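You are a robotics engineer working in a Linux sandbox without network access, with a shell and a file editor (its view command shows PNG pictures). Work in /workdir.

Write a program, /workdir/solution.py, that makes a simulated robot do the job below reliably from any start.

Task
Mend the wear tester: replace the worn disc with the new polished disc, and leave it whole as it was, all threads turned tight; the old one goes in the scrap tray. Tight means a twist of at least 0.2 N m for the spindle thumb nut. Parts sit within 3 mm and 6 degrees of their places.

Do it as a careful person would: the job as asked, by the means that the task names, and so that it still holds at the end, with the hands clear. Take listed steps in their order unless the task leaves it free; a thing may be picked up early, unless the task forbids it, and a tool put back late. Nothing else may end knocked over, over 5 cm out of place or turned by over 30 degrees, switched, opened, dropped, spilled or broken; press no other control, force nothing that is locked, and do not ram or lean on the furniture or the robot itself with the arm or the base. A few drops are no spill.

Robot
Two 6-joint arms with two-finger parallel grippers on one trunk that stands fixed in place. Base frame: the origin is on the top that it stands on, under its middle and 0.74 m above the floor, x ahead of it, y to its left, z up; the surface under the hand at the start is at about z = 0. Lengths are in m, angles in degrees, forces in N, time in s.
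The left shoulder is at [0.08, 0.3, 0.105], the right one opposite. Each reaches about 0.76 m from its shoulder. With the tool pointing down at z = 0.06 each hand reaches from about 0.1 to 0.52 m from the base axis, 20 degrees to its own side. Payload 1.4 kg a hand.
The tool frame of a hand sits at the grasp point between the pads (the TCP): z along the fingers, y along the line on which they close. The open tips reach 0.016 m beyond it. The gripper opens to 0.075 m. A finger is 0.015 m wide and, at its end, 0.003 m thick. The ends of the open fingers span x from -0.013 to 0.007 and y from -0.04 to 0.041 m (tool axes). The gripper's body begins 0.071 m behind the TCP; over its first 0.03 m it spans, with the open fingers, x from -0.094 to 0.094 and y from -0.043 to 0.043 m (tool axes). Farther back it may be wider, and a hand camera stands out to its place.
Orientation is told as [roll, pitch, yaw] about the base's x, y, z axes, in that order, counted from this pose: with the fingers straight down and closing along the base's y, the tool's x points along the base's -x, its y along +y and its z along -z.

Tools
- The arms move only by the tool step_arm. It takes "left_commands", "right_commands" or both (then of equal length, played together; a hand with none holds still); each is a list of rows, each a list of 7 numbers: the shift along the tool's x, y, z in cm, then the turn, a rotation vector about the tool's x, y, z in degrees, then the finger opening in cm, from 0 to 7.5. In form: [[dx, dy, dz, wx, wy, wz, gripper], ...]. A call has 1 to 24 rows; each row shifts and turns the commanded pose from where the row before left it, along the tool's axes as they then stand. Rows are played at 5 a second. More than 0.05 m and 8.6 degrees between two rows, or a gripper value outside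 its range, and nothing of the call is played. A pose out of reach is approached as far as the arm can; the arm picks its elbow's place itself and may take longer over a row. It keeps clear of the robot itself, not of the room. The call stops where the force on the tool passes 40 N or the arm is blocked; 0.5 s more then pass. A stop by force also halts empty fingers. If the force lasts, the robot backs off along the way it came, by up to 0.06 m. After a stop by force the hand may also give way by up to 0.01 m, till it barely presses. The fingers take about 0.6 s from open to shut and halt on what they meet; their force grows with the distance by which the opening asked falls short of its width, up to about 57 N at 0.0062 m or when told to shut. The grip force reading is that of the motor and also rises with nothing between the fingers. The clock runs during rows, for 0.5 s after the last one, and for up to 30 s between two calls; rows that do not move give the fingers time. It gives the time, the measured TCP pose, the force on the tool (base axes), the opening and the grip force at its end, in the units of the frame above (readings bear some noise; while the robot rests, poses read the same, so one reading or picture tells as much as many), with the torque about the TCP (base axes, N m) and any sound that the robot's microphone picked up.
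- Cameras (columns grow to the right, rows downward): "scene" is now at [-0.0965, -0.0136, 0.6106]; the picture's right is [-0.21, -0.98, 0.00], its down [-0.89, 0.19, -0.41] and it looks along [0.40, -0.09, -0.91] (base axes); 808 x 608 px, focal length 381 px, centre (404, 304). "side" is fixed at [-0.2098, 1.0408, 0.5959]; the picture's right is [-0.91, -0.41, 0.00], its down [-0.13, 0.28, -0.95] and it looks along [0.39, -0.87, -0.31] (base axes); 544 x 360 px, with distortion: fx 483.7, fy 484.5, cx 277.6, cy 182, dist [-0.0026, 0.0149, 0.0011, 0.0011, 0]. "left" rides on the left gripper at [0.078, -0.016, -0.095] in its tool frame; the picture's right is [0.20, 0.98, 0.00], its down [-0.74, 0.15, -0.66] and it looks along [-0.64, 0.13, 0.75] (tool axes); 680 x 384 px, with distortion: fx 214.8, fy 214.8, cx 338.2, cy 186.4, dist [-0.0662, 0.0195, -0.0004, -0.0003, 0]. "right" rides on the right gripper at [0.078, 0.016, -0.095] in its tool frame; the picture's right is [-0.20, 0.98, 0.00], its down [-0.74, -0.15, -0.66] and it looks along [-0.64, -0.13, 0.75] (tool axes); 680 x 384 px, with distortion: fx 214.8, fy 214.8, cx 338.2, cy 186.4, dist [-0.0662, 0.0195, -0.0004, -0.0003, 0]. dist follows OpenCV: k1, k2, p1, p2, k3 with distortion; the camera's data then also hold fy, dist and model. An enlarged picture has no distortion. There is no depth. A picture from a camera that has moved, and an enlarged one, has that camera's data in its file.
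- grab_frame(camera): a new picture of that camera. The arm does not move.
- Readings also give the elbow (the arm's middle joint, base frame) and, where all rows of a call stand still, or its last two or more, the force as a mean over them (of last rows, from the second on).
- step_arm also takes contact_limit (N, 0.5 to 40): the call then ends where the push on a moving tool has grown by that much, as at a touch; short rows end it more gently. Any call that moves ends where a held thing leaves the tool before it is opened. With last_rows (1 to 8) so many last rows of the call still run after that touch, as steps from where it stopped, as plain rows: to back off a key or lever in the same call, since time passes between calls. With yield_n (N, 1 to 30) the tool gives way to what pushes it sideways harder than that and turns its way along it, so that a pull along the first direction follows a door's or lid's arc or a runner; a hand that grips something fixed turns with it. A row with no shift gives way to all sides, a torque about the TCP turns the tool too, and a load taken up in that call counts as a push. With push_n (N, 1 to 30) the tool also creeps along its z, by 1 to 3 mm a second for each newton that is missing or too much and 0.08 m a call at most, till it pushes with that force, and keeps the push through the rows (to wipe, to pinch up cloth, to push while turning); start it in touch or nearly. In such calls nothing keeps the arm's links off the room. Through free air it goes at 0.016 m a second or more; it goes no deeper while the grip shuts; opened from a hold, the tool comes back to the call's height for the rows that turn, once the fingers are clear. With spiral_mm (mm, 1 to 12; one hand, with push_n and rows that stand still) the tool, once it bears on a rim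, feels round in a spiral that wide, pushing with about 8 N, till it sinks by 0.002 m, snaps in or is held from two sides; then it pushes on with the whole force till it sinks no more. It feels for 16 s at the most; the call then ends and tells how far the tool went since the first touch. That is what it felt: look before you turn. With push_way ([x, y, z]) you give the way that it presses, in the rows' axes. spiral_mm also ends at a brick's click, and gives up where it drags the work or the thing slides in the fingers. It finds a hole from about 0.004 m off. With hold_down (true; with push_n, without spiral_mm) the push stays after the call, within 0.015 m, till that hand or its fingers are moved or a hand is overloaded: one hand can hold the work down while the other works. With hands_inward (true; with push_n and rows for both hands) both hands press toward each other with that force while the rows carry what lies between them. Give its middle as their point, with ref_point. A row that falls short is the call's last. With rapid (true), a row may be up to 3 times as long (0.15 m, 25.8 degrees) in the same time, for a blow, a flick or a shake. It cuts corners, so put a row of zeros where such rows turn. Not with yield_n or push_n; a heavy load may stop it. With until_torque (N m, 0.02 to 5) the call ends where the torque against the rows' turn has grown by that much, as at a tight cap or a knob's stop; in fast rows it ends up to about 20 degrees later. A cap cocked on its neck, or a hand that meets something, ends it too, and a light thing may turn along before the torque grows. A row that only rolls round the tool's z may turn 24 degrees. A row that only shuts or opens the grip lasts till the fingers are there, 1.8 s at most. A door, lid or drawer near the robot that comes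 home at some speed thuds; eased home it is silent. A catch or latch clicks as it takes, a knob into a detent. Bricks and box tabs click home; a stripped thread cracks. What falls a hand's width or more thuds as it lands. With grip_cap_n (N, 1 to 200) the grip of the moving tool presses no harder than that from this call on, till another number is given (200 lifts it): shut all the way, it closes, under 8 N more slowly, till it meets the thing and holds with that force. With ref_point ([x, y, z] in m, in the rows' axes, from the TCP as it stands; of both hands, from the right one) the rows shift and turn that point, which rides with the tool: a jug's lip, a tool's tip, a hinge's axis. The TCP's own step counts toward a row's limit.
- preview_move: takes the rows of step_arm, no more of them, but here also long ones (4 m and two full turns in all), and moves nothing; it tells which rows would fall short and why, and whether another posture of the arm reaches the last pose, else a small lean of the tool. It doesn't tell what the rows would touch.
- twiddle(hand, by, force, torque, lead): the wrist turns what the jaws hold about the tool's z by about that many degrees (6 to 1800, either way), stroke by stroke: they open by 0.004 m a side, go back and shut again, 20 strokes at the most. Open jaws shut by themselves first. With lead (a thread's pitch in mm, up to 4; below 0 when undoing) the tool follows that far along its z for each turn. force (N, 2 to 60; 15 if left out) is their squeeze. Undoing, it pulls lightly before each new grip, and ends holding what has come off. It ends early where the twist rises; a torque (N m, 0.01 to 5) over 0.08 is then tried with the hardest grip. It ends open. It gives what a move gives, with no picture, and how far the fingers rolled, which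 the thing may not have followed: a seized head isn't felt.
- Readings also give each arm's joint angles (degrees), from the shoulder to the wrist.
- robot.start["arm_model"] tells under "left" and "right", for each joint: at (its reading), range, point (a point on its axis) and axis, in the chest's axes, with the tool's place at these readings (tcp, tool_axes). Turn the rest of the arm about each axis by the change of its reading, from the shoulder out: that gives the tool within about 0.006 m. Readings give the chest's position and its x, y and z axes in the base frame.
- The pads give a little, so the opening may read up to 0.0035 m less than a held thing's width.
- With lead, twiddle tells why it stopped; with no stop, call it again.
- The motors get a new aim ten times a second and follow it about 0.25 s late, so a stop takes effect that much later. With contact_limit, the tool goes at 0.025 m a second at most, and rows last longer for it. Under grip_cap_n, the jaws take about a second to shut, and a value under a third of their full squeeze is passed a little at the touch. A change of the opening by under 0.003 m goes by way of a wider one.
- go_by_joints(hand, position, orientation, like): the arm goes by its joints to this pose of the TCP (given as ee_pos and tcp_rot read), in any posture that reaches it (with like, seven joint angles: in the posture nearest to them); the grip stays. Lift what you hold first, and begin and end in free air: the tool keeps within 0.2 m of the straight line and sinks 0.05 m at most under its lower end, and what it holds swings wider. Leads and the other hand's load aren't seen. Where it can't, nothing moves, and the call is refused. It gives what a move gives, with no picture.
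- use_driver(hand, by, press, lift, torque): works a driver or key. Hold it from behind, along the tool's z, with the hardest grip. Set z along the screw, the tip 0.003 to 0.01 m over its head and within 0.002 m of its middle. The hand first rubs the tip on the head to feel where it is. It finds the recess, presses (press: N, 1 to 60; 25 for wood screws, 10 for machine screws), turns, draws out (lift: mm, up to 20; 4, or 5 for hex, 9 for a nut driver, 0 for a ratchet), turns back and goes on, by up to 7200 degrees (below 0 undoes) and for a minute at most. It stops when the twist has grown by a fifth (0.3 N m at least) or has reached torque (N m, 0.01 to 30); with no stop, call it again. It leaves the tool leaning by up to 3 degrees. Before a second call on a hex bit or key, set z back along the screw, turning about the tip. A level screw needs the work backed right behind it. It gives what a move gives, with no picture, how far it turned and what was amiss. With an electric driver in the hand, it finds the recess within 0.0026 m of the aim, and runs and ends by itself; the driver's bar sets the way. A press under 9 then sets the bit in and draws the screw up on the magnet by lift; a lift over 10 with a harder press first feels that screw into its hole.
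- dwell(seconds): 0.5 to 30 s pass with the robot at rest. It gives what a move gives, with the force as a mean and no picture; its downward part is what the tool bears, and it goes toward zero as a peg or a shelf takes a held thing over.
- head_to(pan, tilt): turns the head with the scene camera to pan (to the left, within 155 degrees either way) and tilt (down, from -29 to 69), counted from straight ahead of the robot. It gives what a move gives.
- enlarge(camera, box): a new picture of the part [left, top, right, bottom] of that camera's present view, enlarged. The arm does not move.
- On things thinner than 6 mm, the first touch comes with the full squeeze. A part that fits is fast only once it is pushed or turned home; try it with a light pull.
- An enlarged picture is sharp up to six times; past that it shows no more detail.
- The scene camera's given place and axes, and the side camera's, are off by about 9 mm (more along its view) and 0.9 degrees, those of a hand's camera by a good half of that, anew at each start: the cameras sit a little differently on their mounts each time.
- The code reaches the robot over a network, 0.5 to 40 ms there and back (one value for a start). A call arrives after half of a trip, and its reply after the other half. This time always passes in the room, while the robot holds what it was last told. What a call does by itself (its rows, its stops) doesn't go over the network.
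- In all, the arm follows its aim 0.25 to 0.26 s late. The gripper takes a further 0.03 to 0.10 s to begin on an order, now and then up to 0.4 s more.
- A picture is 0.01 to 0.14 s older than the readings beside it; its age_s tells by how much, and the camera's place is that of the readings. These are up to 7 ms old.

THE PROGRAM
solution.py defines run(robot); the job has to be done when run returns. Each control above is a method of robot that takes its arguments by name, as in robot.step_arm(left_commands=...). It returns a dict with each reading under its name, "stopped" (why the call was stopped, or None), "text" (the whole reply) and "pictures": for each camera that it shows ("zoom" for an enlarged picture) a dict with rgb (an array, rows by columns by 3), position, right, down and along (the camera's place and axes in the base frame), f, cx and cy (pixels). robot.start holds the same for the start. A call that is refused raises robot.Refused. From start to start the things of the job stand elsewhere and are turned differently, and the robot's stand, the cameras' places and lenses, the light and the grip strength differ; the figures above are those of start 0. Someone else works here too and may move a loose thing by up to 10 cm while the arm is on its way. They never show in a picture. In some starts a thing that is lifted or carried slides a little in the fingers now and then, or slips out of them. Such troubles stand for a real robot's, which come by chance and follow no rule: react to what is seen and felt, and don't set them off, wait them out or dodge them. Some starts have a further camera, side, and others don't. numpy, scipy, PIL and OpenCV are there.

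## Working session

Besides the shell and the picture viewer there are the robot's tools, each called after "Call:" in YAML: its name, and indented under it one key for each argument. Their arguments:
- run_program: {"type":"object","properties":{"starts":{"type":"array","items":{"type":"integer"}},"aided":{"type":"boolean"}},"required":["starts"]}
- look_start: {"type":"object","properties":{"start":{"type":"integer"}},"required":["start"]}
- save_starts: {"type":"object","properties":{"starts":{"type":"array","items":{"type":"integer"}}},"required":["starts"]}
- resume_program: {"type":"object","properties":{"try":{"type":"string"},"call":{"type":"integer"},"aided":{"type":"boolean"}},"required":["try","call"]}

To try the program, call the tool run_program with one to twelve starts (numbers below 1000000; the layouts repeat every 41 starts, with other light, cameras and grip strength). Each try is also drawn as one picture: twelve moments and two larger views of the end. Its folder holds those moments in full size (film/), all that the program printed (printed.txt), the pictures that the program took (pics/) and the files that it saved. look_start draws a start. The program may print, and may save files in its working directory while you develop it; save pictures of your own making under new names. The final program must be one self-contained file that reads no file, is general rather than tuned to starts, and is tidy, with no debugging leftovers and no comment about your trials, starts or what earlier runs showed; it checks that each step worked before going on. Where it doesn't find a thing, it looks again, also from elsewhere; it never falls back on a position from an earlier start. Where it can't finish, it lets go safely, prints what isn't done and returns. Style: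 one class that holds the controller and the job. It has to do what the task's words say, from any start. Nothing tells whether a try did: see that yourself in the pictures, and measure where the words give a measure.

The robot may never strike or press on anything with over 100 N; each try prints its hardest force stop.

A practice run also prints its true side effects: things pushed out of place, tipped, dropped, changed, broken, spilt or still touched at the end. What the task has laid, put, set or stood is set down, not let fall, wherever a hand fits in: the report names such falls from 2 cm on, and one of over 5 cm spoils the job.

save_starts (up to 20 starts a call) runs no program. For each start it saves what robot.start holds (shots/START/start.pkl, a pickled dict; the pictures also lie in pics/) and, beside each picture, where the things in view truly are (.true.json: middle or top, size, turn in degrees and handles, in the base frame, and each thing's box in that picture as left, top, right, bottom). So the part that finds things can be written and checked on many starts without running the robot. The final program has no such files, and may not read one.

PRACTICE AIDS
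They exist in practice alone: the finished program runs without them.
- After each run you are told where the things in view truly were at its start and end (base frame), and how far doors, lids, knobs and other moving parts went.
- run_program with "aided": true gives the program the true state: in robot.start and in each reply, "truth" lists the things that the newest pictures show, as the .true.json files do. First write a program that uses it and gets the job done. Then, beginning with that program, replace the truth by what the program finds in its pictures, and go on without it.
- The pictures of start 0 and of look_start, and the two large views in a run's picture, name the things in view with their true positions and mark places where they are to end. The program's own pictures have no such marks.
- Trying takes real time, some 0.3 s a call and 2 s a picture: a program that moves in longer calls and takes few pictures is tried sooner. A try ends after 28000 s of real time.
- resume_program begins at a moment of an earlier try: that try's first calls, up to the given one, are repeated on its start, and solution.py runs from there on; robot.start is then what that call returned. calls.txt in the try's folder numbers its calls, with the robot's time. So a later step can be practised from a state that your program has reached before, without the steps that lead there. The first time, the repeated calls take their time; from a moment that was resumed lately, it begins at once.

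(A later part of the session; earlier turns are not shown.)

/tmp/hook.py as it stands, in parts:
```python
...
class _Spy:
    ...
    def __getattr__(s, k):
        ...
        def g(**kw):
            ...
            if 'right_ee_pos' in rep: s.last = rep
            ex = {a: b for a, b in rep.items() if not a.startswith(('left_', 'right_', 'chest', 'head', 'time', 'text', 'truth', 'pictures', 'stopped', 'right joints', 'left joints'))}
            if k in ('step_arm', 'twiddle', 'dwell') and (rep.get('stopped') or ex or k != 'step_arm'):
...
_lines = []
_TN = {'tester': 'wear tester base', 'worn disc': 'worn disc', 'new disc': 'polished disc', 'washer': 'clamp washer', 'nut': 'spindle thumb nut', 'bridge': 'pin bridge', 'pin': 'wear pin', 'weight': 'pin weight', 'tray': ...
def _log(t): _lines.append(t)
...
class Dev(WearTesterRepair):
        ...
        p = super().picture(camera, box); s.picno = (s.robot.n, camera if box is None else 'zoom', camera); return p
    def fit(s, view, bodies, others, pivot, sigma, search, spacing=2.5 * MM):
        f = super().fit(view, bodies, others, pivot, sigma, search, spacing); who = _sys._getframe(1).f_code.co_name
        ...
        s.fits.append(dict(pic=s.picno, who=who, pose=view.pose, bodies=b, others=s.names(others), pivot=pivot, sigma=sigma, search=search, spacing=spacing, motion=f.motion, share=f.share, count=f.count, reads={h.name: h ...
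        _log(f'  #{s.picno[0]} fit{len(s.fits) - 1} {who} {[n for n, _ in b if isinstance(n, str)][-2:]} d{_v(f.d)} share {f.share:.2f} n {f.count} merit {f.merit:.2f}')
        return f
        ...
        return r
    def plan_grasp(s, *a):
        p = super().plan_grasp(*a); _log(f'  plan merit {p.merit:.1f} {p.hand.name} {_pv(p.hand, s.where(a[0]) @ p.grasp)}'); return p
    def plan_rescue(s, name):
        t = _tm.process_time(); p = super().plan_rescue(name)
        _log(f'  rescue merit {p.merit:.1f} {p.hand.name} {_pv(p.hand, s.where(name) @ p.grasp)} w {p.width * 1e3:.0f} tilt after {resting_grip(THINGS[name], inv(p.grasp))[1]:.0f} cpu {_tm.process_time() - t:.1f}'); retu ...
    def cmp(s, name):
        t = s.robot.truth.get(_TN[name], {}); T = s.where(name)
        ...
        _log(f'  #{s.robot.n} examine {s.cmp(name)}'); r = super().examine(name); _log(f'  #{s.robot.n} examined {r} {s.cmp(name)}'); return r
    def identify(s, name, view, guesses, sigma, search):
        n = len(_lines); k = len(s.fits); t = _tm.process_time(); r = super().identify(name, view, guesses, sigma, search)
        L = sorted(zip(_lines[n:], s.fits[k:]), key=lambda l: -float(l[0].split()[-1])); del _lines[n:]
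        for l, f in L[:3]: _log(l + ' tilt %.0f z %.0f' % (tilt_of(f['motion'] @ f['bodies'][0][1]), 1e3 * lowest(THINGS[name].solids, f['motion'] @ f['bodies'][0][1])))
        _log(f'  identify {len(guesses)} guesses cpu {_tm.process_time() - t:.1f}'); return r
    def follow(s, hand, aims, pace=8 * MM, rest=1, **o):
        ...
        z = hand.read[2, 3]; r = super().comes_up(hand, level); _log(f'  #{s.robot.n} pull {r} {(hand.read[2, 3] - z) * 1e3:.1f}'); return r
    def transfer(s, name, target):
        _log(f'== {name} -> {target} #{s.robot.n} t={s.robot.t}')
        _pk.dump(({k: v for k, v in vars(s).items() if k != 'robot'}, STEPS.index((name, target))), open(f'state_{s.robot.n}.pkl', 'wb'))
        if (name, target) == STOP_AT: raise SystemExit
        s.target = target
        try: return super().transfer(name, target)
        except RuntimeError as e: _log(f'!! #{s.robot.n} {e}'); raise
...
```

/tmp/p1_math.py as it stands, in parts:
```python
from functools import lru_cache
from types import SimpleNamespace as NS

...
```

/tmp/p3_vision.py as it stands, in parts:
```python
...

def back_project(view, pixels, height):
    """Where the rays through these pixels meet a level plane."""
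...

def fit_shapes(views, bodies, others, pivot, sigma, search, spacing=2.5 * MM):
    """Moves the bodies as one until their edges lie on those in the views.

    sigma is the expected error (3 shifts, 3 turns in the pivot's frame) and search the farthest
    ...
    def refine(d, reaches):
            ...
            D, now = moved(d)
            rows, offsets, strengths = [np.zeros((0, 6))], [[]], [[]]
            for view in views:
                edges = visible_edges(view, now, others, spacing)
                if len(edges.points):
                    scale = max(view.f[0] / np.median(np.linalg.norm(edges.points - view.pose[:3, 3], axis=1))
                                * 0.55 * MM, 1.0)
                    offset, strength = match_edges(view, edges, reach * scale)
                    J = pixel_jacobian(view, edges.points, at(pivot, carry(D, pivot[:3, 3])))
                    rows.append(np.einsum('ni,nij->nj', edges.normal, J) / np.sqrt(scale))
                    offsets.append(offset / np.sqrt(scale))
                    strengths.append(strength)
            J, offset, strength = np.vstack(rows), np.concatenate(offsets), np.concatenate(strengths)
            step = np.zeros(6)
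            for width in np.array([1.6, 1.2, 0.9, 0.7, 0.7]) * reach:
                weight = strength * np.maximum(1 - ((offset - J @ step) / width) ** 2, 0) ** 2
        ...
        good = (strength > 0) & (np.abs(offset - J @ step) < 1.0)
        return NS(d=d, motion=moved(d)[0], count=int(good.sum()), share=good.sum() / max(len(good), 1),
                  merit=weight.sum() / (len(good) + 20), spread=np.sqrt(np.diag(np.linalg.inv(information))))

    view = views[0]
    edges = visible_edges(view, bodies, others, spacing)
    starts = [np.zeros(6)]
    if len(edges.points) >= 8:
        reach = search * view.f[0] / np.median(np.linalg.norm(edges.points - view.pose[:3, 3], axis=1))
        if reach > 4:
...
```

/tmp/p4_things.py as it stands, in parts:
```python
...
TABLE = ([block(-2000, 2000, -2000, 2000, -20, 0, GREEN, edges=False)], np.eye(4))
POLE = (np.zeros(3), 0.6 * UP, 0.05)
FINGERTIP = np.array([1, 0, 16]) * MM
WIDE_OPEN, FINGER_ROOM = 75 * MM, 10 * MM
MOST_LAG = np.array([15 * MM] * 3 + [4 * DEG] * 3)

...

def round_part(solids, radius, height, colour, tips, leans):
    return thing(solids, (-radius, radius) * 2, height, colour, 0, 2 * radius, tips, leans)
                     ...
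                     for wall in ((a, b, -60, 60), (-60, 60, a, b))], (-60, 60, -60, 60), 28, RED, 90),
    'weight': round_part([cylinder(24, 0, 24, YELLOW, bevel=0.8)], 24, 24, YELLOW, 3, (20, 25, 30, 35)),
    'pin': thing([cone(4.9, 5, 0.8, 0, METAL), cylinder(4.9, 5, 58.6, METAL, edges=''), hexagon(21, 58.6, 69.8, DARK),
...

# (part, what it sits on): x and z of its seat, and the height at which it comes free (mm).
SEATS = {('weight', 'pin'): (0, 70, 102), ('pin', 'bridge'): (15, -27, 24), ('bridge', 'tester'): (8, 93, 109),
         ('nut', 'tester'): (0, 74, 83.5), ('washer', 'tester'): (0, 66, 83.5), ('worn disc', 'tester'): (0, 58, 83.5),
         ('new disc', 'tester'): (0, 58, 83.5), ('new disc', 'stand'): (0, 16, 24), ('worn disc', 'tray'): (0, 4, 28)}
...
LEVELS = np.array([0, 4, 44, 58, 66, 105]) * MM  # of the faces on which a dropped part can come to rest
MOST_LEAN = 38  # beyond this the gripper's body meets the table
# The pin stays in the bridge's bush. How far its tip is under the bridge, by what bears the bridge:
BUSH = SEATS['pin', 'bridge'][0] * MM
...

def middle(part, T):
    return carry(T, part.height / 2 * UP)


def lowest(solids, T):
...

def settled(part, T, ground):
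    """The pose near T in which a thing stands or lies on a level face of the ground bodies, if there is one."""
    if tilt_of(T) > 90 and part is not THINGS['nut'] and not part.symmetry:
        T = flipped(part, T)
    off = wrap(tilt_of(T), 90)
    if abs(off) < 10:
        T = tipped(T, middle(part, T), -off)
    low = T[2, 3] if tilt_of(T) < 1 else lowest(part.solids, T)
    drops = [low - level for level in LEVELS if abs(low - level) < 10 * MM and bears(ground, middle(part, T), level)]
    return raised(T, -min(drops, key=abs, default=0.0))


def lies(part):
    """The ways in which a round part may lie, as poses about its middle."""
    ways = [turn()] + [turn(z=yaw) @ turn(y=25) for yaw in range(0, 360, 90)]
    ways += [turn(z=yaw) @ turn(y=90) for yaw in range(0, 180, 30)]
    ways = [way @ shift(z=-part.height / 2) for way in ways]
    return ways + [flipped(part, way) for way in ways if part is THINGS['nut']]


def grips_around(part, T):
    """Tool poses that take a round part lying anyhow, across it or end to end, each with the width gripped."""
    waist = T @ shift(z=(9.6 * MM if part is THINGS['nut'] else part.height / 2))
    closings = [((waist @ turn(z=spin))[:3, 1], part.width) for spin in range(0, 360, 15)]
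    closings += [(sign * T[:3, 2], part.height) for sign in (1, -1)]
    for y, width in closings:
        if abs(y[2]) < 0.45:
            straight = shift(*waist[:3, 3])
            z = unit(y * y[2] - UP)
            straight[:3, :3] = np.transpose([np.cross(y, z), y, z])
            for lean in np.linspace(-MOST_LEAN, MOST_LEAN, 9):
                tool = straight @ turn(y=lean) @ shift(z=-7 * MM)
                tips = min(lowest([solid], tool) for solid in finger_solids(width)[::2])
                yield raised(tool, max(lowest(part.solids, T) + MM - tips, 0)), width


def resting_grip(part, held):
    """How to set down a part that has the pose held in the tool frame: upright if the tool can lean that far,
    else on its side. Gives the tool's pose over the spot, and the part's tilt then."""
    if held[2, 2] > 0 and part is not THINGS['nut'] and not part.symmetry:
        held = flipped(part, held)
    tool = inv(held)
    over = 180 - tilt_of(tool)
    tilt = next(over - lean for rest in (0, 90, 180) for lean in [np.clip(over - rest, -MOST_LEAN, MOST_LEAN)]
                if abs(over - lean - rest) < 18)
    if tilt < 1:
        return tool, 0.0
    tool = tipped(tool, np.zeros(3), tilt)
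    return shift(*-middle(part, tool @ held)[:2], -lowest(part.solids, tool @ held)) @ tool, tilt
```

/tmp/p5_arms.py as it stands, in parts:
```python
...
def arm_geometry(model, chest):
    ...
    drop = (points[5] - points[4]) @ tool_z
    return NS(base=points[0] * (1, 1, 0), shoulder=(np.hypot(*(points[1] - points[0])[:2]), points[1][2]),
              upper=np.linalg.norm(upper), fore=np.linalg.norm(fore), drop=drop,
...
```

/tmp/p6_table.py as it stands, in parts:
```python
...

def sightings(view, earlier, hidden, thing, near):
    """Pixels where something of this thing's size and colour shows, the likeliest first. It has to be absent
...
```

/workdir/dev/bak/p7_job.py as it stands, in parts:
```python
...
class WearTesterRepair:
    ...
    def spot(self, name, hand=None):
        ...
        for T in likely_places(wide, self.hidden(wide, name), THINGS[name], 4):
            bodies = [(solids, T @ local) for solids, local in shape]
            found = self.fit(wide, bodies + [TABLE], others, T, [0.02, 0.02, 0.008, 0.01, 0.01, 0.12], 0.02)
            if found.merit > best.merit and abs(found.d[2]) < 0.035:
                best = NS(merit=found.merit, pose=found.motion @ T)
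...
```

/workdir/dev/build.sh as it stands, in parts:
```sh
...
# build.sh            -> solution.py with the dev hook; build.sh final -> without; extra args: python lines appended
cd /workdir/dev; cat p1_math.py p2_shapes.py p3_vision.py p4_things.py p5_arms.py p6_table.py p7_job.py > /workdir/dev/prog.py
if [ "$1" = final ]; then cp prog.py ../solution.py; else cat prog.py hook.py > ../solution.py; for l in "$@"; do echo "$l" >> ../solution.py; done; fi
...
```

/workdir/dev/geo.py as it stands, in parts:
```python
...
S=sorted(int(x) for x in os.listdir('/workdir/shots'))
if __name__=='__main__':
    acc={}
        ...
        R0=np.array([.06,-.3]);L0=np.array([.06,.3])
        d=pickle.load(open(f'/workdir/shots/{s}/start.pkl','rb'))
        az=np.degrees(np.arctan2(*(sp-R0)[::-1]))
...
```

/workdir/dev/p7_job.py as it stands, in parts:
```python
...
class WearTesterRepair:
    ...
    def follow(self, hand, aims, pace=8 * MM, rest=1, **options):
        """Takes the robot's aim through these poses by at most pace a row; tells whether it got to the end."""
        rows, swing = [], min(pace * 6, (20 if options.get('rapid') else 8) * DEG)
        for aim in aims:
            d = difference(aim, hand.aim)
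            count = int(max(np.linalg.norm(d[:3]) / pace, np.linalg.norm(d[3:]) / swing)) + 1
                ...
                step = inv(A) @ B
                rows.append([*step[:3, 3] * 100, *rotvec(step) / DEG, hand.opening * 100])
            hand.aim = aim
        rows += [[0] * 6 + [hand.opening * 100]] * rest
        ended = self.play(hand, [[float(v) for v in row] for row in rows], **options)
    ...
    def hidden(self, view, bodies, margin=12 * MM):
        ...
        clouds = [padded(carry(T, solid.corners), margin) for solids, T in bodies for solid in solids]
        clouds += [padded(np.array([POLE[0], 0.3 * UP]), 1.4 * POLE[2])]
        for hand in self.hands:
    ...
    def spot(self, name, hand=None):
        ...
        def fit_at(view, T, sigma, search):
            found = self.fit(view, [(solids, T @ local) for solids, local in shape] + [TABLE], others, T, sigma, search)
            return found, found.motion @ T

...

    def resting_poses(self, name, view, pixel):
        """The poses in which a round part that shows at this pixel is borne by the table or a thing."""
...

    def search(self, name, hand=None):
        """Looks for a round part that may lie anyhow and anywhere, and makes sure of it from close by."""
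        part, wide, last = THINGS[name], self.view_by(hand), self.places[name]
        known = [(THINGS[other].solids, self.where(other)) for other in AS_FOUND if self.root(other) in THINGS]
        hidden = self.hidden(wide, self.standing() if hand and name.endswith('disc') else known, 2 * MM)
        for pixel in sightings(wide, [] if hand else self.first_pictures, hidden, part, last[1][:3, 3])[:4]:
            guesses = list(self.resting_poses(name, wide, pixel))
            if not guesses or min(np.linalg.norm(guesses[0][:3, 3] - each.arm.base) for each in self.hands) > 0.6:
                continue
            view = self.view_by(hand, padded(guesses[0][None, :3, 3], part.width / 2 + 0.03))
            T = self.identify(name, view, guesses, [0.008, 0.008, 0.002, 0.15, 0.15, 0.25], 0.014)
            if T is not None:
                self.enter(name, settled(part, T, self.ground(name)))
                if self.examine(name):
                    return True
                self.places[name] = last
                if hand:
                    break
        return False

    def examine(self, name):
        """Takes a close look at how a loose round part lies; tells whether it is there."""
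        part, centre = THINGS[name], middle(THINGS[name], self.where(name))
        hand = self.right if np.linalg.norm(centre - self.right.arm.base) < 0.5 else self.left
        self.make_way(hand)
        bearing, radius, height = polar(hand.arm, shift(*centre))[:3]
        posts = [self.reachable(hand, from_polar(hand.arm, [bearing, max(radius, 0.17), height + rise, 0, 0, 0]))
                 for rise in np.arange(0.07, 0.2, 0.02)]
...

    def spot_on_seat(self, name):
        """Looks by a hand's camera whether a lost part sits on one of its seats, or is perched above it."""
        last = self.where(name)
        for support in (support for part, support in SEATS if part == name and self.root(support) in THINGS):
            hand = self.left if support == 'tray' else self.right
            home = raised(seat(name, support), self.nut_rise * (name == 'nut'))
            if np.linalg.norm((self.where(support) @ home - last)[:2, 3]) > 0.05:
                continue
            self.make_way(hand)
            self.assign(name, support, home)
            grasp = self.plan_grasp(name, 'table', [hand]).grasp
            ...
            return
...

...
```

```bash
cd /workdir/dev; cat > e_big2.py <<'EOF'
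from ed import Ed
# ---------------------------------------------------------------- p3
e=Ed('p3_vision.py')
e.rep("""        return NS(d=d, motion=moved(d)[0], count=int(good.sum()), share=good.sum() / max(len(good), 1),
                  merit=weight.sum() / (len(good) + 20), spread=np.sqrt(np.diag(np.linalg.inv(information))))
""","""        return NS(d=d, motion=moved(d)[0], count=int(good.sum()), share=good.sum() / max(len(good), 1),
                  merit=weight.sum() / (len(good) + 20), evidence=weight.sum() - 0.2 * len(good))
""")
e.rep("""def fit_shapes(views, bodies, others, pivot, sigma, search, spacing=2.5 * MM):
    \"\"\"Moves the bodies as one until their edges lie on those in the views.
""","""def fit_shapes(view, bodies, others, pivot, sigma, search, spacing):
    \"\"\"Moves the bodies as one until their edges lie on those in the view.
""")
e.rep("""            rows, offsets, strengths = [np.zeros((0, 6))], [[]], [[]]
            for view in views:
                edges = visible_edges(view, now, others, spacing)
                if len(edges.points):
                    scale = max(view.f[0] / np.median(np.linalg.norm(edges.points - view.pose[:3, 3], axis=1))
                                * 0.55 * MM, 1.0)
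                    offset, strength = match_edges(view, edges, reach * scale)
                    J = pixel_jacobian(view, edges.points, at(pivot, carry(D, pivot[:3, 3])))
                    rows.append(np.einsum('ni,nij->nj', edges.normal, J) / np.sqrt(scale))
                    offsets.append(offset / np.sqrt(scale))
                    strengths.append(strength)
            J, offset, strength = np.vstack(rows), np.concatenate(offsets), np.concatenate(strengths)
            step = np.zeros(6)
""","""            edges = visible_edges(view, now, others, spacing)
            if len(edges.points) == 0:
                return NS(d=d, motion=D, count=0, share=0.0, merit=0.0, evidence=0.0)
            scale = max(0.55 * MM * magnification(view, edges.points), 1.0)
            offset, strength = match_edges(view, edges, reach * scale)
            J = pixel_jacobian(view, edges.points, at(pivot, carry(D, pivot[:3, 3])))
            J, offset = np.einsum('ni,nij->nj', edges.normal, J) / np.sqrt(scale), offset / np.sqrt(scale)
            step = np.zeros(6)
""")
e.rep("share=good.sum() / max(len(good), 1),","share=good.mean(),")
e.rep("    view = views[0]\n","")
e.rep("reach = search * view.f[0] / np.median(np.linalg.norm(edges.points - view.pose[:3, 3], axis=1))","reach = search * magnification(view, edges.points)")
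e.rep("def back_project(view","""def magnification(view, points):
    \"\"\"Pixels a metre at these points.\"\"\"
    return view.f[0] / np.median(np.linalg.norm(points - view.pose[:3, 3], axis=-1))


def back_project(view""")

# ---------------------------------------------------------------- p4
e=Ed('p4_things.py')
e.fn('thing','''
def thing(solids, outline, height, colour, symmetry, **traits):
    """A thing with its origin on its foot. outline: (x0, x1, y0, y1) from above; symmetry: the turn that leaves
    it the same (0 if round)."""
    return NS(solids=solids, outline=np.array(outline) * MM, height=height * MM, colour=colour, symmetry=symmetry,
              spacing=np.clip((outline[1] - outline[0]) / 50, 1.2, 2.5) * MM, **{'waist': height / 2 * MM, **traits})
''')
e.fn('round_part','''
def loose_part(solids, size, colour, tips, leans, symmetry=0, waist=None, rests=(0, 90), sway=50):
    """A thing of a size (length, width, height) that is gripped across its width, with the fingertips at the
    height tips and the tool leaning by one of leans, the best first. Its body's middle is at the height waist.
    It can rest at the tilts in rests, and falls back to them from as far as sway."""
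    length, width, height = size
    return thing(solids, (-length / 2, length / 2, -width / 2, width / 2), height, colour, symmetry,
                 width=width * MM, waist=(waist or height / 2) * MM, tips=tips * MM, leans=leans,
                 rests=rests, sway=sway, reversible=waist is None)
''')
a=e.s.index("    'weight': round_part"); b=e.s.index("}\n\n# (part, what it sits on)")
e.s=e.s[:a]+'''    'bridge': loose_part([block(-94, 94, -14, 14, 0.3, 11.8, RED, 7), cylinder(10.7, 11.8, 24, BRASS, 15, 'foot side')],
                         (188, 28, 24), RED, 1.5, (0, 5, 10), 360, waist=6, rests=(0, 90, 180)),
    'pin': loose_part([cone(4.9, 5, 0.8, 0, METAL), cylinder(4.9, 5, 58.6, METAL, edges='side'),
                       hexagon(21, 58.6, 69.8, DARK), cylinder(3.9, 69.8, 100, METAL, edges='side'),
                       cone(3.9, 100, 2.75, 102, METAL)], (24, 22, 102), DARK, 54, (), 60, waist=64, rests=(81,)),
    'weight': loose_part([cylinder(24, 0, 24, YELLOW, bevel=0.8)], (48, 48, 24), YELLOW, 3, (20, 25, 30, 35)),
    'nut': loose_part([cylinder(12.9, 4.3, 15, BRASS), cylinder(7.7, 0, 4.3, METAL, edges='foot side'), bore(5, 15),
                       bore(4.3, 0)], (26.6, 26.6, 15), BRASS, 4.5, (0,), waist=9.6, rests=(0, 90, 180), sway=20),
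    'washer': loose_part([cylinder(14, 0, 8, BLUE, bevel=0.6), bore(4.5, 8)], (28, 28, 8), BLUE, 0.8, (0, 5, 10)),
    'worn disc': loose_part([cylinder(29, 0, 8, METAL, bevel=0.8), bore(4.7, 8)], (58, 58, 8), BROWN, -1,
                            (10, 17, 24, 30, 3)),
    'new disc': loose_part([cylinder(29, 0.6, 8.2, METAL, bevel=0.8), bore(4.4, 8)], (58, 58, 8), PALE, -3,
                           (8, 15, 0, 22, -10, -20, -30)),
'''+e.s[b:]
e.rep("}\n\n# (part, what it sits on)","}\nBRIDGE = THINGS['bridge']\n\n# (part, what it sits on)")
e.rep("MOST_LEAN = 38  # beyond this the gripper's body meets the table\n",
      "TABLE_LEAN, MOST_LEAN = 38, 52  # of the tool: where its body would meet the table, and at the very most\n")
e.fn('centred','''
def centred(part, held, planned):
    """A part's pose in the tool frame once the fingers have pushed it to their middle and squared it."""
    squared = turn(y=rotvec(held @ inv(planned))[1] / DEG) @ planned
    return at(squared, np.where([0, 1, 0], middle(part, planned), middle(part, held))) @ shift(z=-part.waist)
''')
e.fn('middle','''
def middle(part, T):
    return carry(T, part.waist * UP)
''')
e.fn('tipped','''
def tipped(part, T, tilt):
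    """T turned about the part's middle so that its axis leans this far from the vertical."""
    hinge, pivot = unit(np.cross(UP, T[:3, 2]) + 1e-9 * T[:3, 1]), middle(part, T)
    return shift(*pivot) @ turn(*(tilt - tilt_of(T)) * hinge) @ shift(*-pivot) @ T


def nearest_rest(part, T):
    """The tilt at which a part can rest that is near to its tilt at T, or None."""
    tilt = min(tilt_of(T), 180 - tilt_of(T)) if part.reversible else tilt_of(T)
    return next((rest for rest in part.rests if abs(tilt - rest) < (4 if part is BRIDGE else 10)), None)
''')
e.fn('settled','''
def settled(part, T, ground):
    """The pose near T in which a part stands or lies on a level face of the ground bodies, if there is one."""
    if part.reversible and tilt_of(T) > 90:
        T = flipped(part, T)
    if nearest_rest(part, T) is not None:
        T = tipped(part, T, nearest_rest(part, T))
    low = T[2, 3] if tilt_of(T) < 1 else lowest(part.solids, T)
    drops = [low - level for level in LEVELS if abs(low - level) < 10 * MM and bears(ground, middle(part, T), level)]
    return raised(T, -min(drops, key=abs, default=0.0))
''')
e.fn('lies','''
def lies(part):
    """The ways in which a part may lie, as poses about its middle; the bridge's length stays along x."""
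    if part is BRIDGE:
        ways = [turn(z=yaw) @ turn(x=roll) for yaw in (0, 180) for roll in (0, 95, 180, -95)]
    elif part is THINGS['pin']:
        ways = [turn(z=yaw) @ turn(y=part.rests[0]) for yaw in range(0, 360, 12)]
    else:
        ways = [turn()] + [turn(z=yaw) @ turn(y=25) for yaw in range(0, 360, 90)]
        ways += [turn(z=yaw) @ turn(y=90) for yaw in range(0, 180, 30)]
        ways += [way @ turn(x=180) for way in ways if not part.reversible]
    return [way @ shift(z=-part.waist) for way in ways]
''')
e.fn('grips_around','''
def grips_around(part, T):
    """Tool poses that take a part lying anyhow, across its width or its height, each with the width gripped."""
    if part is BRIDGE:
        closings = [(shift(-0.022, 0, part.waist) @ turn(x=roll), 2 * part.waist if roll % 180 else part.width)
                    for roll in range(0, 360, 90)]
    else:
        closings = [(shift(z=part.waist) @ turn(z=spin), part.width) for spin in range(0, 360, 15)]
        closings += [(shift(z=part.height / 2) @ turn(x=roll), part.height) for roll in (90, -90)]
    for local, width in closings:
        straight = T @ local
        y = straight[:3, 1].copy()
        if abs(y[2]) < 0.72 - 0.27 * (part is not BRIDGE) and width < WIDE_OPEN:
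            z = unit(y * y[2] - UP)
            straight[:3, :3] = np.transpose([np.cross(y, z), y, z])
            for lean in np.linspace(-TABLE_LEAN, TABLE_LEAN, 9):
                tool = straight @ turn(y=lean) @ shift(z=-7 * MM)
                yield raised(tool, max(lowest(part.solids, T) + MM - lowest(finger_solids(width), tool), 0)), width
''')
e.fn('resting_grip','''
def resting_grip(part, held):
    """How to set down a part that has the pose held in the tool frame: so that it comes to rest as nearly upright
    as the tool can lean. Gives the tool's pose over the spot, the part's tilt then and the tilt that it falls to."""
    if part.reversible and held[2, 2] > 0:
        held = flipped(part, held)
    hinge = unit(np.cross(held[2, :3] * (part is not BRIDGE, 1, 0) + (0, 1e-9, 0), -UP))
    for rest in part.rests:
        for off in sorted(range(-part.sway, part.sway + 1, 2), key=abs):
            T = turn(*(rest + off) * hinge)
            tool = shift(*-middle(part, T)[:2], -lowest(part.solids, T)) @ T @ inv(held)
            if tilt_of(tool) > 180 - MOST_LEAN and lowest(GRIPPER_BODY + CAMERA_BODY, tool) > 4 * MM:
                return NS(tool=tool, tilt=rest + off, rest=rest)
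    raise RuntimeError('the part sits too badly in the fingers')
''')

# ---------------------------------------------------------------- p6
e=Ed('p6_table.py')
e.fn('sightings','''
def sightings(view, earlier, hidden, part, near):
    """Pixels where something of this part's size and colour shows, the likeliest first. It has to be absent
    from the earlier pictures or, with none, to differ from the table."""
    def soft(rgb):
        return np.log(cv2.GaussianBlur(rgb, (0, 0), 1.0) + 20)

    colours = view.rgb * white_balance(view, hidden)
    novelty = 1 - likeness(colours, GREEN)
    if earlier:
        changes = [soft(view.rgb) - soft(rgb) for rgb in earlier]
        novelty = np.min([np.linalg.norm(d - 0.7 * d.mean(-1, keepdims=True), axis=-1) for d in changes], 0) / 0.2
    shiny = np.isnan(part.solids[0].colour[0])
    score = np.minimum(novelty, 1) * (hidden == 0) * (0.1 + shiny + likeness(colours, part.colour))
    length, width = magnification(view, near) * 2 * part.outline[[1, 3]]
    score = cv2.GaussianBlur(score.astype(np.float32), (0, 0), 0.3 * width)
    peaks = np.argwhere((score == maximum_filter(score, int(length))) & (score > 0.2 * score.max()))
    far = np.linalg.norm((back_project(view, peaks[:, ::-1], 0.02) - near)[:, :2], axis=1)
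    return peaks[np.argsort(-score[tuple(peaks.T)] / (1 + (far / 0.25) ** 2)), ::-1].astype(float)


def round_poses(view, pixel, part, ground):
    """The poses in which a round part that shows at this pixel is borne by one of the ground bodies."""
    for way in lies(part):
        for level in LEVELS:
            centre = back_project(view, pixel, level - lowest(part.solids, way))[0]
            if bears(ground, centre, level):
                yield shift(*centre) @ way


def bridge_poses(view, pixel, hidden, ground):
    """The poses, level or sloping, in which the bridge touches the ground bodies and fills the red patch at this pixel."""
    red = (likeness(view.rgb * white_balance(view, hidden), RED) > 0.3) & (hidden == 0)
    size = int(0.03 * magnification(view, back_project(view, pixel, 0.05))) | 1
    patches = cv2.connectedComponents(cv2.dilate(red.astype(np.uint8), np.ones((size, size))))[1]
    patch = np.argwhere(red & (patches == patches[int(pixel[1]), int(pixel[0])]))[:, ::-1]
    if len(patch) < 30:
        return
    points = back_project(view, patch, 0.05)
    along = points @ np.linalg.eigh(np.cov(points.T))[1][:, -1]
    ends = [patch[side > np.percentile(side, 99.5) - 8 * MM].mean(0) for side in (along, -along)]
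    for a, b in product(*[[back_project(view, end, height)[0] for height in (0.01, 0.05, 0.1)] for end in ends]):
        (x, y, z), length = b - a, np.linalg.norm(b - a)
        frame = shift(*(a + b) / 2) @ turn(z=np.arctan2(y, x) / DEG) @ turn(y=-np.arcsin(z / length) / DEG)
        gap = distance_to_bodies(np.linspace(a, b, 20), ground).min()
        if abs(length - 2 * BRIDGE.outline[1] + 0.01) < 0.02 and -0.015 < gap < 0.025:
            yield from (frame @ way for way in lies(BRIDGE))
''')
Ed('p1_math.py').rep("from types import","from itertools import product\nfrom types import")

# ---------------------------------------------------------------- p7
e=Ed('p7_job.py')
e.rep("""        rows, swing = [], min(pace * 6, (20 if options.get('rapid') else 8) * DEG)
""","""        rows, swing = [], min(pace * 6, (20 if options.get('rapid') else 8) * DEG)
        opening = 0.0 if hand.holds else hand.opening * 100
""")
e.rep("*rotvec(step) / DEG, hand.opening * 100])","*rotvec(step) / DEG, opening])")
e.rep("[[0] * 6 + [hand.opening * 100]] * rest","[[0] * 6 + [opening]] * rest")
e.swap('fit','''
    def fit(self, view, bodies, others, pivot, sigma, search, spacing):
        return fit_shapes(view, bodies, others, pivot, np.array(sigma), search, spacing)
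''')
e.rep("""            found = self.fit(view, [(solids, T @ local) for solids, local in shape] + [TABLE], others, T, sigma, search)
""","""            bodies = [(solids, T @ local) for solids, local in shape]
            found = self.fit(view, bodies + [TABLE], others, T, sigma, search, 2.5 * MM)
""")
e.swap('identify','''
    def identify(self, name, view, guesses, sigma, search, pivot=None):
        """A part's pose by the best fit from these guesses, or None. A part is rather taken to rest on a face."""
        part, best = THINGS[name], (0.0, None)
        others = [body for body in self.standing() if body[0] is not part.solids]
        others += [self.gripper(hand) for hand in self.hands] + [TABLE]
        for T in guesses:
            slack = 3 if nearest_rest(part, T) is None and pivot is None else 1
            found = self.fit(view, [(part.solids, T)], others, shift(*middle(part, T)) if pivot is None else pivot,
                             np.multiply(sigma, (1, 1, 1, slack, slack, 1)), search, part.spacing)
            T = found.motion @ T
            score = found.evidence * (0.8 if nearest_rest(part, T) is None else 1.0)
            if found.share > 0.45 and found.count > 20 and score > best[0]:
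                best = score, T
        return best[1]
''')
e.swap('resting_poses','')
e.swap('search','''
    def search(self, name, hand=None):
        """Looks for a part that may lie anyhow and anywhere, and makes sure of it from close by."""
        part, wide, last, ground = THINGS[name], self.view_by(hand), self.places[name], self.ground(name)
        alike = ['tray'] if part is BRIDGE else THINGS if hand and name.endswith('disc') else AS_FOUND
        hidden = self.hidden(wide, [(THINGS[other].solids, self.where(other)) for other in alike
                                    if self.root(other) in THINGS], 2 * MM)
        for pixel in sightings(wide, [] if hand else self.first_pictures, hidden, part, last[1][:3, 3])[:4]:
            guesses = list(bridge_poses(wide, pixel, hidden, ground) if part is BRIDGE
                           else round_poses(wide, pixel, part, ground))
            if not guesses or min(np.linalg.norm(guesses[0][:3, 3] - each.arm.base) for each in self.hands) > 0.6:
                continue
            view = self.view_by(hand, padded(corners_of([(part.solids, T) for T in guesses]), 0.025))
            T = self.identify(name, view, guesses, part.loose, 0.014)
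            if T is not None:
                self.enter(name, settled(part, T, ground))
                if self.examine(name):
                    return True
                self.places[name] = last
                if hand:
                    break
        return False
'''.replace('part.loose',"[0.008, 0.008, 0.015 if part is BRIDGE else 0.002, 0.05, 0.05, 0.25]"))
e.swap('examine','''
    def look_over(self, name):
        """Brings the camera of the nearer hand close over a part; gives that hand."""
        centre = middle(THINGS[name], self.where(name))
        near = np.linalg.norm(centre - self.right.arm.base) < 0.5 and self.root(name) != 'tray'
        hand = self.right if near or centre[1] < 0.05 - 0.1 * near else self.left
        self.make_way(hand)
        bearing, radius, height = polar(hand.arm, shift(*centre))[:3]
        posts = [self.reachable(hand, from_polar(hand.arm, [bearing, max(radius, 0.17), height + rise, 0, 0, 0]))
                 for rise in np.arange(0.12 if name == 'bridge' else 0.07, 0.2, 0.02)]
        hand.opening, bodies = WIDE_OPEN, self.obstacles(hand)
        self.hover(hand, next((T for T in posts if self.clearance(hand, T, self.cloud(hand), bodies)[0] > 0.02), posts[-1]))
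        return hand

    def examine(self, name):
        """Takes a close look at how a loose part lies; tells whether it is there."""
        part, hand = THINGS[name], self.look_over(name)
        self.look_beside(hand, name, 0.028)
        T = self.where(name)
        frame = at(T if part is BRIDGE else np.eye(4), middle(part, T))
        guesses = [T] + [frame @ way for way in lies(part)]
        view = self.hand_view(hand, padded(corners_of([(part.solids, T) for T in guesses]), 0.02))
        T = self.identify(name, view, guesses, [0.01, 0.01, 0.015 if part is BRIDGE else 0.004, 0.05, 0.05, 0.25], 0.022)
        if T is not None:
            self.enter(name, settled(part, T, self.ground(name)))
            self.learn_pose(hand, raised(self.pose(hand), (middle(part, self.where(name)) - middle(part, T))[2]))
        return T is not None
'''.replace("""        near = np.linalg.norm(centre - self.right.arm.base) < 0.5 and self.root(name) != 'tray'
        hand = self.right if near or centre[1] < 0.05 - 0.1 * near else self.left
""","""        hand = self.right if np.linalg.norm(centre - self.right.arm.base) < 0.5 else self.left
""").replace("of the nearer hand","of a hand"))
e.swap('spot_on_seat','''
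    def spot_on_seat(self, name):
        """Looks by a hand's camera whether a lost part sits on one of its seats, or is perched above it."""
        last = self.places[name]
        for support in (support for part, support in SEATS if part == name and self.root(support) in THINGS):
            home, free = seat(name, support), engagement(name, support)
            self.assign(name, support, raised(home, free))
            try:
                hand = self.look_over(name)
            finally:
                self.assign(name, *last)
            if not self.look_at(hand, support, 0.028):
                continue
            rises = np.arange(-8 * MM, free, 2 * MM) if name == 'pin' else [self.nut_rise * (name == 'nut'), free]
            if self.sits(hand, name, support, [raised(home, rise) for rise in rises]):
                return True
        return False
''')
e.rep("look = self.spot if THINGS[name].symmetry else self.search","look = self.search if name in AS_FOUND else self.spot")
e.rep("if self.places[name][0] == 'table' and lowest(THINGS[name].solids, self.where(name)) > 0.03:",
      "if self.places[name][0] == 'table' and middle(THINGS[name], self.where(name))[2] > 0.035:")
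e.rep("sigma = [0.01, 0.01, 0.004, 0.02, 0.02, 0.06] if thing.width else","sigma = [0.01, 0.01, 0.004, 0.02, 0.02, 0.06] if root in AS_FOUND else")
e.rep("""        found = self.fit(view, bodies + [TABLE], others, at(turn(z=yaw_of(T)), middle(thing, T) + thing.height / 2 * UP),
                         sigma, search, 1.2 * MM if thing.width else 2.5 * MM)
""","""        pivot = at(turn(z=yaw_of(T)), middle(thing, T) + thing.height / 2 * UP)
        found = self.fit(view, bodies + [TABLE], others, pivot, sigma, search, thing.spacing)
""")
e.swap('look_at_part','')
e.swap('sits','''
    def sits(self, hand, name, support, seats):
        """Whether the hand's camera sees a part at one of these places on a support; notes at which. Of the pin it
        also notes how it leans in its bush."""
        part, base, pivot = THINGS[name], self.where(support), None
        guesses = [base @ local for local in seats]
        sigma, search = [0.0007, 0.0007, 0.001, 0.01, 0.01, 0.005], 0.0
        if support == 'tray':
            sigma, search = [0.015, 0.015, 0.002, 0.02, 0.02, 0.01], 0.03
        if name == 'pin':
            sigma, search, pivot = [0.0002, 0.0002, 0.0002, 0.02, 0.02, 0.2], 0.005, base @ shift(BUSH, 0, 12 * MM)
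        view = self.hand_view(hand, padded(corners_of([(part.solids, T) for T in guesses]), search + 0.006))
        seen = self.identify(name, view, guesses, sigma, search, pivot)
        if seen is None:
            return False
        seen = inv(base) @ seen
        local = min(seats, key=lambda local: abs(local[2, 3] - seen[2, 3]))
        if search == 0 and (abs(local[2, 3] - seen[2, 3]) > 3 * MM or tilt_of(seen) > 5):
            return False
        self.assign(name, support, seen if name == 'pin' else local)
        self.pin_known = name == 'pin'
        return True
''')
e.swap('check_seat','''
    def check_seat(self, hand, name):
        """Makes sure that a part sits where it was put."""
        support, local = self.places[name]
        if not self.sits(hand, name, support, [local]):
            self.lose(name)
        if name == 'bridge' and self.places['pin'][0] == 'bridge':
            self.check_seat(hand, 'pin')
''')
e.swap('look_at_pin','')
e.rep("""        self.release(hand, name, target, local)
        self.check_seat(hand, name)
""","""        self.release(hand, name, target, local)
        self.look_at(hand, target)
        self.check_seat(hand, name)
""")
e.rep("""        self.check_seat(plan.hand, 'nut')
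""","""        self.look_at(plan.hand, 'tester')
        self.check_seat(plan.hand, 'nut')
""")
e.rep("            self.look_at_pin(hand)\n        self.hover_over","            self.check_seat(hand, 'pin')\n        self.hover_over")
e.rep("[0.002, 0.0007, 0.002, 0.01, 0.04, 0.01], 0.005, 1.2 * MM)","[0.002, 0.0007, 0.002, 0.01, 0.04, 0.01], 0.005, 1.2 * MM)")
e.swap('reachable','''
    def reachable(self, hand, T, room=3.5):
        """T, leaning outward and then less to the side, as far as it takes to be within reach."""
        q = polar(hand.arm, T)
        choices = (from_polar(hand.arm, q - (0, 0, 0, lean, ease * q[4], 0))
                   for ease in (0, 0.3, 0.6, 1) for lean in np.arange(0, 45, 1.5))
        return next((choice for choice in choices if self.room(hand, choice) > room), T)

    def cloud(self, hand):
        """Points all over the hand and its load, in the tool frame."""
        return np.vstack([hand_cloud(round(hand.gap if hand.holds else max(hand.gap, hand.opening), 2))]
                         + [carry(inv(self.pose(hand)) @ T, surface_points(solids, 0.012))
                            for solids, T in self.bodies(hand.name)])
''')
e.rep("""        gaps = [distance_to_segment(points, a, b).min() - radius for a, b, radius in own[:2] + others]
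""","""        gaps = [distance_to_segment(points, a, b).min() - radius for a, b, radius in others]
        gaps += [distance_to_segment(points, a, b).min() - radius - 0.015 for a, b, radius in own[:2] + [hand.arm.foot]]
""")
Ed('p4_things.py').rep("POLE = (np.zeros(3), 0.6 * UP, 0.05)","POLE = (np.zeros(3), 0.6 * UP, 0.06)")
e.rep("1.4 * POLE[2]","1.2 * POLE[2]")
Ed('p5_arms.py').rep("""    return NS(base=points[0] * (1, 1, 0), shoulder""","""    base = points[0] * (1, 1, 0)
    return NS(base=base, foot=(base + (0, -0.085, 0.01), base + (0, 0.085, 0.01), 0.045),
              shoulder""")
e.rep("""    def spins(self, name, support):
        \"\"\"The turns about its axis that a part may have on a support.\"\"\"
        return np.arange(0, 360, THINGS[name].symmetry if THINGS[name].symmetry and support == 'tester' else 10)

""","")
e.swap('plan_grasp','''
    def stance_on(self, hand, name, target, grip):
        return self.best_stance(hand, name, self.where(target) @ seat(name, target), grip,
                                [0] if name == 'bridge' else range(0, 360, 10), engagement(name, target) + 0.008)

    def plan_grasp(self, name, target, hands):
        """The hand, and the tool's pose on a part, that suit both where it stands and where it is to go."""
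        part, support, place, plans = THINGS[name], self.places[name][0], self.where(name), []
        tips = part.tips if support in THINGS else max(part.tips, 0.8 * MM)
        for hand, (rank, lean), flip in product(hands, enumerate(part.leans), (0, 180) if part is BRIDGE else (0,)):
            grip = grip_on(part, lean, tips)
            if part is BRIDGE:  # the pin has to rise between the gripper's body and its camera
                grip = shift(BUSH) @ turn(z=flip) @ shift(0.02 + 0.09 * np.tan(lean * DEG)) @ grip
            merit, T = self.best_stance(hand, name, place, grip, range(0, 360, part.symmetry or 10),
                                        engagement(name, support) + 0.008)
            if target != 'table':
                merit = min(merit, self.stance_on(hand, name, target, grip)[0])
            plans.append(NS(merit=merit - 0.15 * rank + 2 * (hand is hands[0]), hand=hand, grasp=inv(place) @ T,
                            width=part.width, way=place[:3, 2], out=UP))
        return max(plans, key=lambda plan: plan.merit)
''')
a=e.s.rindex("    def stance_on("); b=e.s.index("    def parking(")
e.s=e.s[:a]+e.s[b:]; e.w()
e.swap('plan_rescue','''
    def plan_rescue(self, name):
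        """A grasp on a part that lies awkwardly; best one by which it can be stood upright."""
        part, T = THINGS[name], self.where(name)
        own = carry(T, surface_points(part.solids, 8 * MM))
        best = NS(merit=-np.inf)
        for hand, (tool, width) in product(self.hands, grips_around(part, T)):
            way = -tool[:3, 2]
            out = unit(np.maximum(T[:3, 2], (-1, -1, 0))) if self.places[name][0] == 'bridge' else way
            path = [shift(*step) @ tool for step in (0 * way, 0.02 * way, 0.04 * way, 0.06 * way, 0.07 * out)]
            room = min(self.room(hand, pose) for pose in path)
            if room < 1:
                continue
            down = resting_grip(part, inv(tool) @ T)
            awkward = tilt_of(inv(T) @ tool @ FINGERS_DOWN) / 5 if name == 'pin' else down.rest / 18
            merit = (0.3 * min(room, 10) - 2 * (hand is self.left) - abs(down.tilt - down.rest) / 10 - awkward
                     - (polar(hand.arm, tool)[5] / 100) ** 2 + way[2])
            if merit + 7 < best.merit:
                continue
            bodies, cloud = self.obstacles(hand, name), hand_cloud(min(width + 2 * FINGER_ROOM, WIDE_OPEN))
            known, stray = np.min([self.clearance(hand, raised(pose, 4 * MM), cloud, bodies) for pose in path], 0)
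            scrape = min(distance_to_bodies(own + out * back, bodies).min() for back in (0.01, 0.02, 0.04))
            merit += min(known, 4 * MM) / MM - 10 * (known < MM) + min(scrape, 0) / MM + 3 * min(stray, 0.02) / 0.02
            if merit > best.merit:
                best = NS(merit=merit, hand=hand, grasp=inv(T) @ tool, width=width, way=way, out=out)
        return best

    def plan(self, name, target):
        """How to take a part for its way to the target or, where that can't be, for setting it down more handily."""
        if name == 'pin' or (tilt_of(self.where(name)) > 45 if name == 'bridge' else self.astray(name)):
            return self.plan_rescue(name)
        plan = self.plan_grasp(name, target, [self.left, self.right] if target == 'tray' else [self.right])
        if plan.merit < -5 and self.places[name][0] == 'table':
            plan = self.plan_grasp(name, 'table', self.hands) if name == 'bridge' else self.plan_rescue(name)
            plan.merit -= 10
        return plan
''')
e.swap('parking','''
    def parking(self, hand, name, down):
        """A tool pose that sets the held part down on bare table, clear of everything and handy for taking it again."""
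        part, base, held = THINGS[name], self.right.arm.base, self.places[name]
        under = distance_to_bodies((GRID + 0.003 * UP).reshape(-1, 3), self.standing()).reshape(self.table.shape)
        free = distance_transform_edt((self.table > 0) & (under > 0.005)) * CELL
        grip = turn(z=-yaw_of(down.tool @ FINGERS_DOWN)) @ down.tool
        lying = settled(part, tipped(part, grip @ held[1], down.rest), [TABLE])
        shape = carry(lying, surface_points(part.solids, 0.01))
        usual = hand is self.right and down.tilt == 0 and tilt_of(grip) > 152 and part is not BRIDGE
        stances = []
        for roll in (0, -30, 30) if usual else range(-150, 181, 30):
            spots = []
            for bearing, radius in product(np.arange(-110, 111, 5), np.arange(0.19, 0.39, 0.015)):
                place = shift(*base) @ turn(z=bearing) @ shift(radius) @ turn(z=roll)
                margin = cell_values(free, carry(place, shape)).min()
                far = np.linalg.norm(place[:2, 3] - self.where('tester')[:2, 3])
                if margin > 0.012 and np.linalg.norm(place[:3, 3] - hand.arm.base) < 0.5:
                    spots.append((min(margin, 0.055) / 0.012 - far / 0.25 - abs(radius - 0.27) / 0.15, place))
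            tried = [(merit + self.best_stance(hand, name, raised(place, 5 * MM), grip, [0], 0.03)[0], place)
                     for merit, place in sorted(spots, key=lambda spot: -spot[0])[:40]]
            if tried:
                merit, place = max(tried, key=lambda stance: stance[0])
                if down.rest or part is BRIDGE:
                    self.assign(name, 'table', place @ lying)
                    merit += max(self.plan(name, AS_FOUND[name]).merit, -30)
                    self.assign(name, *held)
                stances.append((merit, place @ grip))
        if not stances:
            raise RuntimeError(f'there is no free place for the {name}')
        return max(stances, key=lambda stance: stance[0])[1]
''')
e.swap('travel','''
    def travel(self, hand, goal):
        """Goes to a pose in free air by the lowest and shortest way that is clear and within reach."""
        cloud, bodies = self.cloud(hand), self.obstacles(hand)
        start, end = polar(hand.arm, self.pose(hand)), polar(hand.arm, goal)
        top, best = max(start[2], end[2]), (-np.inf, None)
        for inward, lift in product((0.0, 0.05, 0.1, 0.16), (0.0, 0.03, 0.06, 0.1, 0.15, -0.03, -0.06)):
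            cost = (abs(lift) + inward) / 0.1
            if -cost < best[0]:
                continue
            corners = np.array([start] * 3 + [end] * 3)
            corners[1:5, 2] = min(top + lift, max(top, 0.25))
            corners[2:4, 1] = np.minimum(corners[2:4, 1], max(start[1] - inward, end[1] - inward, 0.18))
            path = [self.reachable(hand, from_polar(hand.arm, q)) for a, b in zip(corners, corners[1:])
                    for q in np.linspace(a, b, int(np.ceil(np.linalg.norm((b - a) / WAYPOINT))) + 1)[1:]] or [goal]
            gaps = np.array([(*self.clearance(hand, T, cloud, bodies), self.room(hand, T)) for T in path])
            lack = np.minimum(gaps.min(0) - np.min([gaps[0], gaps[-1], (0.025, 0.015, 3)], 0), 0)
            best = max(best, (np.sum(lack / (2 * MM, 0.015, 0.5)) - cost, path), key=lambda way: way[0])
        hand.trim = hand.trim * 0
        self.move(hand, best[1], 0.03)
''')
Ed('p4_things.py').rep("MOST_LAG =","WAYPOINT = np.array([6, 0.025, 0.025, 6, 6, 6])  # a way's points lie this far apart, in an arm's polar terms\nMOST_LAG =")
e.rep("NUT_OPENING if threaded else min(plan.opening, WIDE_OPEN)","NUT_OPENING if threaded else min(plan.width + 2 * FINGER_ROOM, WIDE_OPEN)")
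e.rep("held = centred(inv(self.pose(hand)) @ self.where(name), THINGS[name], plan.width)","held = centred(THINGS[name], inv(self.pose(hand)) @ self.where(name), inv(plan.grasp))")
e.rep("""        self.assign(name, hand.name, held)
        hand.holds = name
        clear = shift(*plan.way * max(engagement(name, support) + 0.008, 0.03 * (plan.way[2] < 1))) @ self.pose(hand)
        self.move(hand, [clear, self.reachable(hand, shift(*plan.way * (0.018 + self.extent(name)[0])) @ clear)], 6 * MM)
""","""        rise = 0.03 if self.astray(name) else engagement(name, support) + 0.008
        self.assign(name, hand.name, held)
        hand.holds = name
        clear = shift(*plan.out * rise) @ self.pose(hand)
        self.move(hand, [clear, self.reachable(hand, shift(*plan.out * (0.018 + self.extent(name)[0])) @ clear)], 6 * MM)
""")
e.swap('release','''
    def release(self, hand, name, support, local):
        """Opens the fingers and takes them up past the part; a tool that leans far first draws back."""
        hand.holds = None
        self.assign(name, support, local)
        self.set_fingers(hand, hand.width + 2 * FINGER_ROOM)
        T = self.pose(hand) @ shift(z=-0.025 * (tilt_of(self.pose(hand)) < 144))
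        top = corners_of([(THINGS[name].solids, self.where(name))])[:, 2].max()
        rise = max(top + self.extent(name)[1] - THINGS[name].height + 0.02 - carry(T, FINGERTIP)[2], 0)
        self.move(hand, [self.reachable(hand, raised(T, share * rise)) for share in np.linspace(0, 1, 4)], 0.012)
''')
e.swap('set_down','''
    def set_down(self, hand):
        name, part = hand.holds, THINGS[hand.holds]
        self.survey()
        down = resting_grip(part, self.places[name][1])
        self.misses = 0
        goal = self.parking(hand, name, down)
        drop = self.extent(name)[0]
        self.hover(hand, raised(goal, drop + 0.04))
        self.descend(hand, raised(goal, drop + 0.012), tries=1)
        high = self.touch_down(hand, raised(goal, max(-lowest(finger_solids(hand.gap), goal), 0)))
        if high > 0.02:
            raise RuntimeError(f'the {name} met something on its way down')
        self.learn_pose(hand, raised(self.pose(hand), -high))
        T = self.where(name)
        T = tipped(part, flipped(part, T) if part.reversible and tilt_of(T) > 90 else T, down.rest)
        self.release(hand, name, 'table', settled(part, raised(T, -lowest(part.solids, T)), [TABLE]))
        if not (self.examine(name) if down.tilt else self.look_at(hand, name, 0.012)):
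            self.lose(name)

    def let_go(self, hand):
        """Lowers the load onto whatever is under it, and leaves it there."""
        name = hand.holds
        self.touch_down(hand, raised(self.pose(hand), -lowest(THINGS[name].solids, self.where(name))))
        self.release(hand, name, 'table', self.where(name))
''')
e.swap('is_at','''
    def is_at(self, name, target):
        support, local = self.places[name]
        if support != target or target == 'table':
            return support == target and (name == 'pin' or not self.astray(name))
        return self.tight if name == 'nut' else (local - seat(name, target))[2, 3] < 3 * MM
''')
e.swap('transfer','''
    def transfer(self, name, target):
        """Brings a part from wherever it is now to the target; one that lies awkwardly is first stood on the table."""
        if target == 'pin':
            self.transfer('pin', 'bridge')
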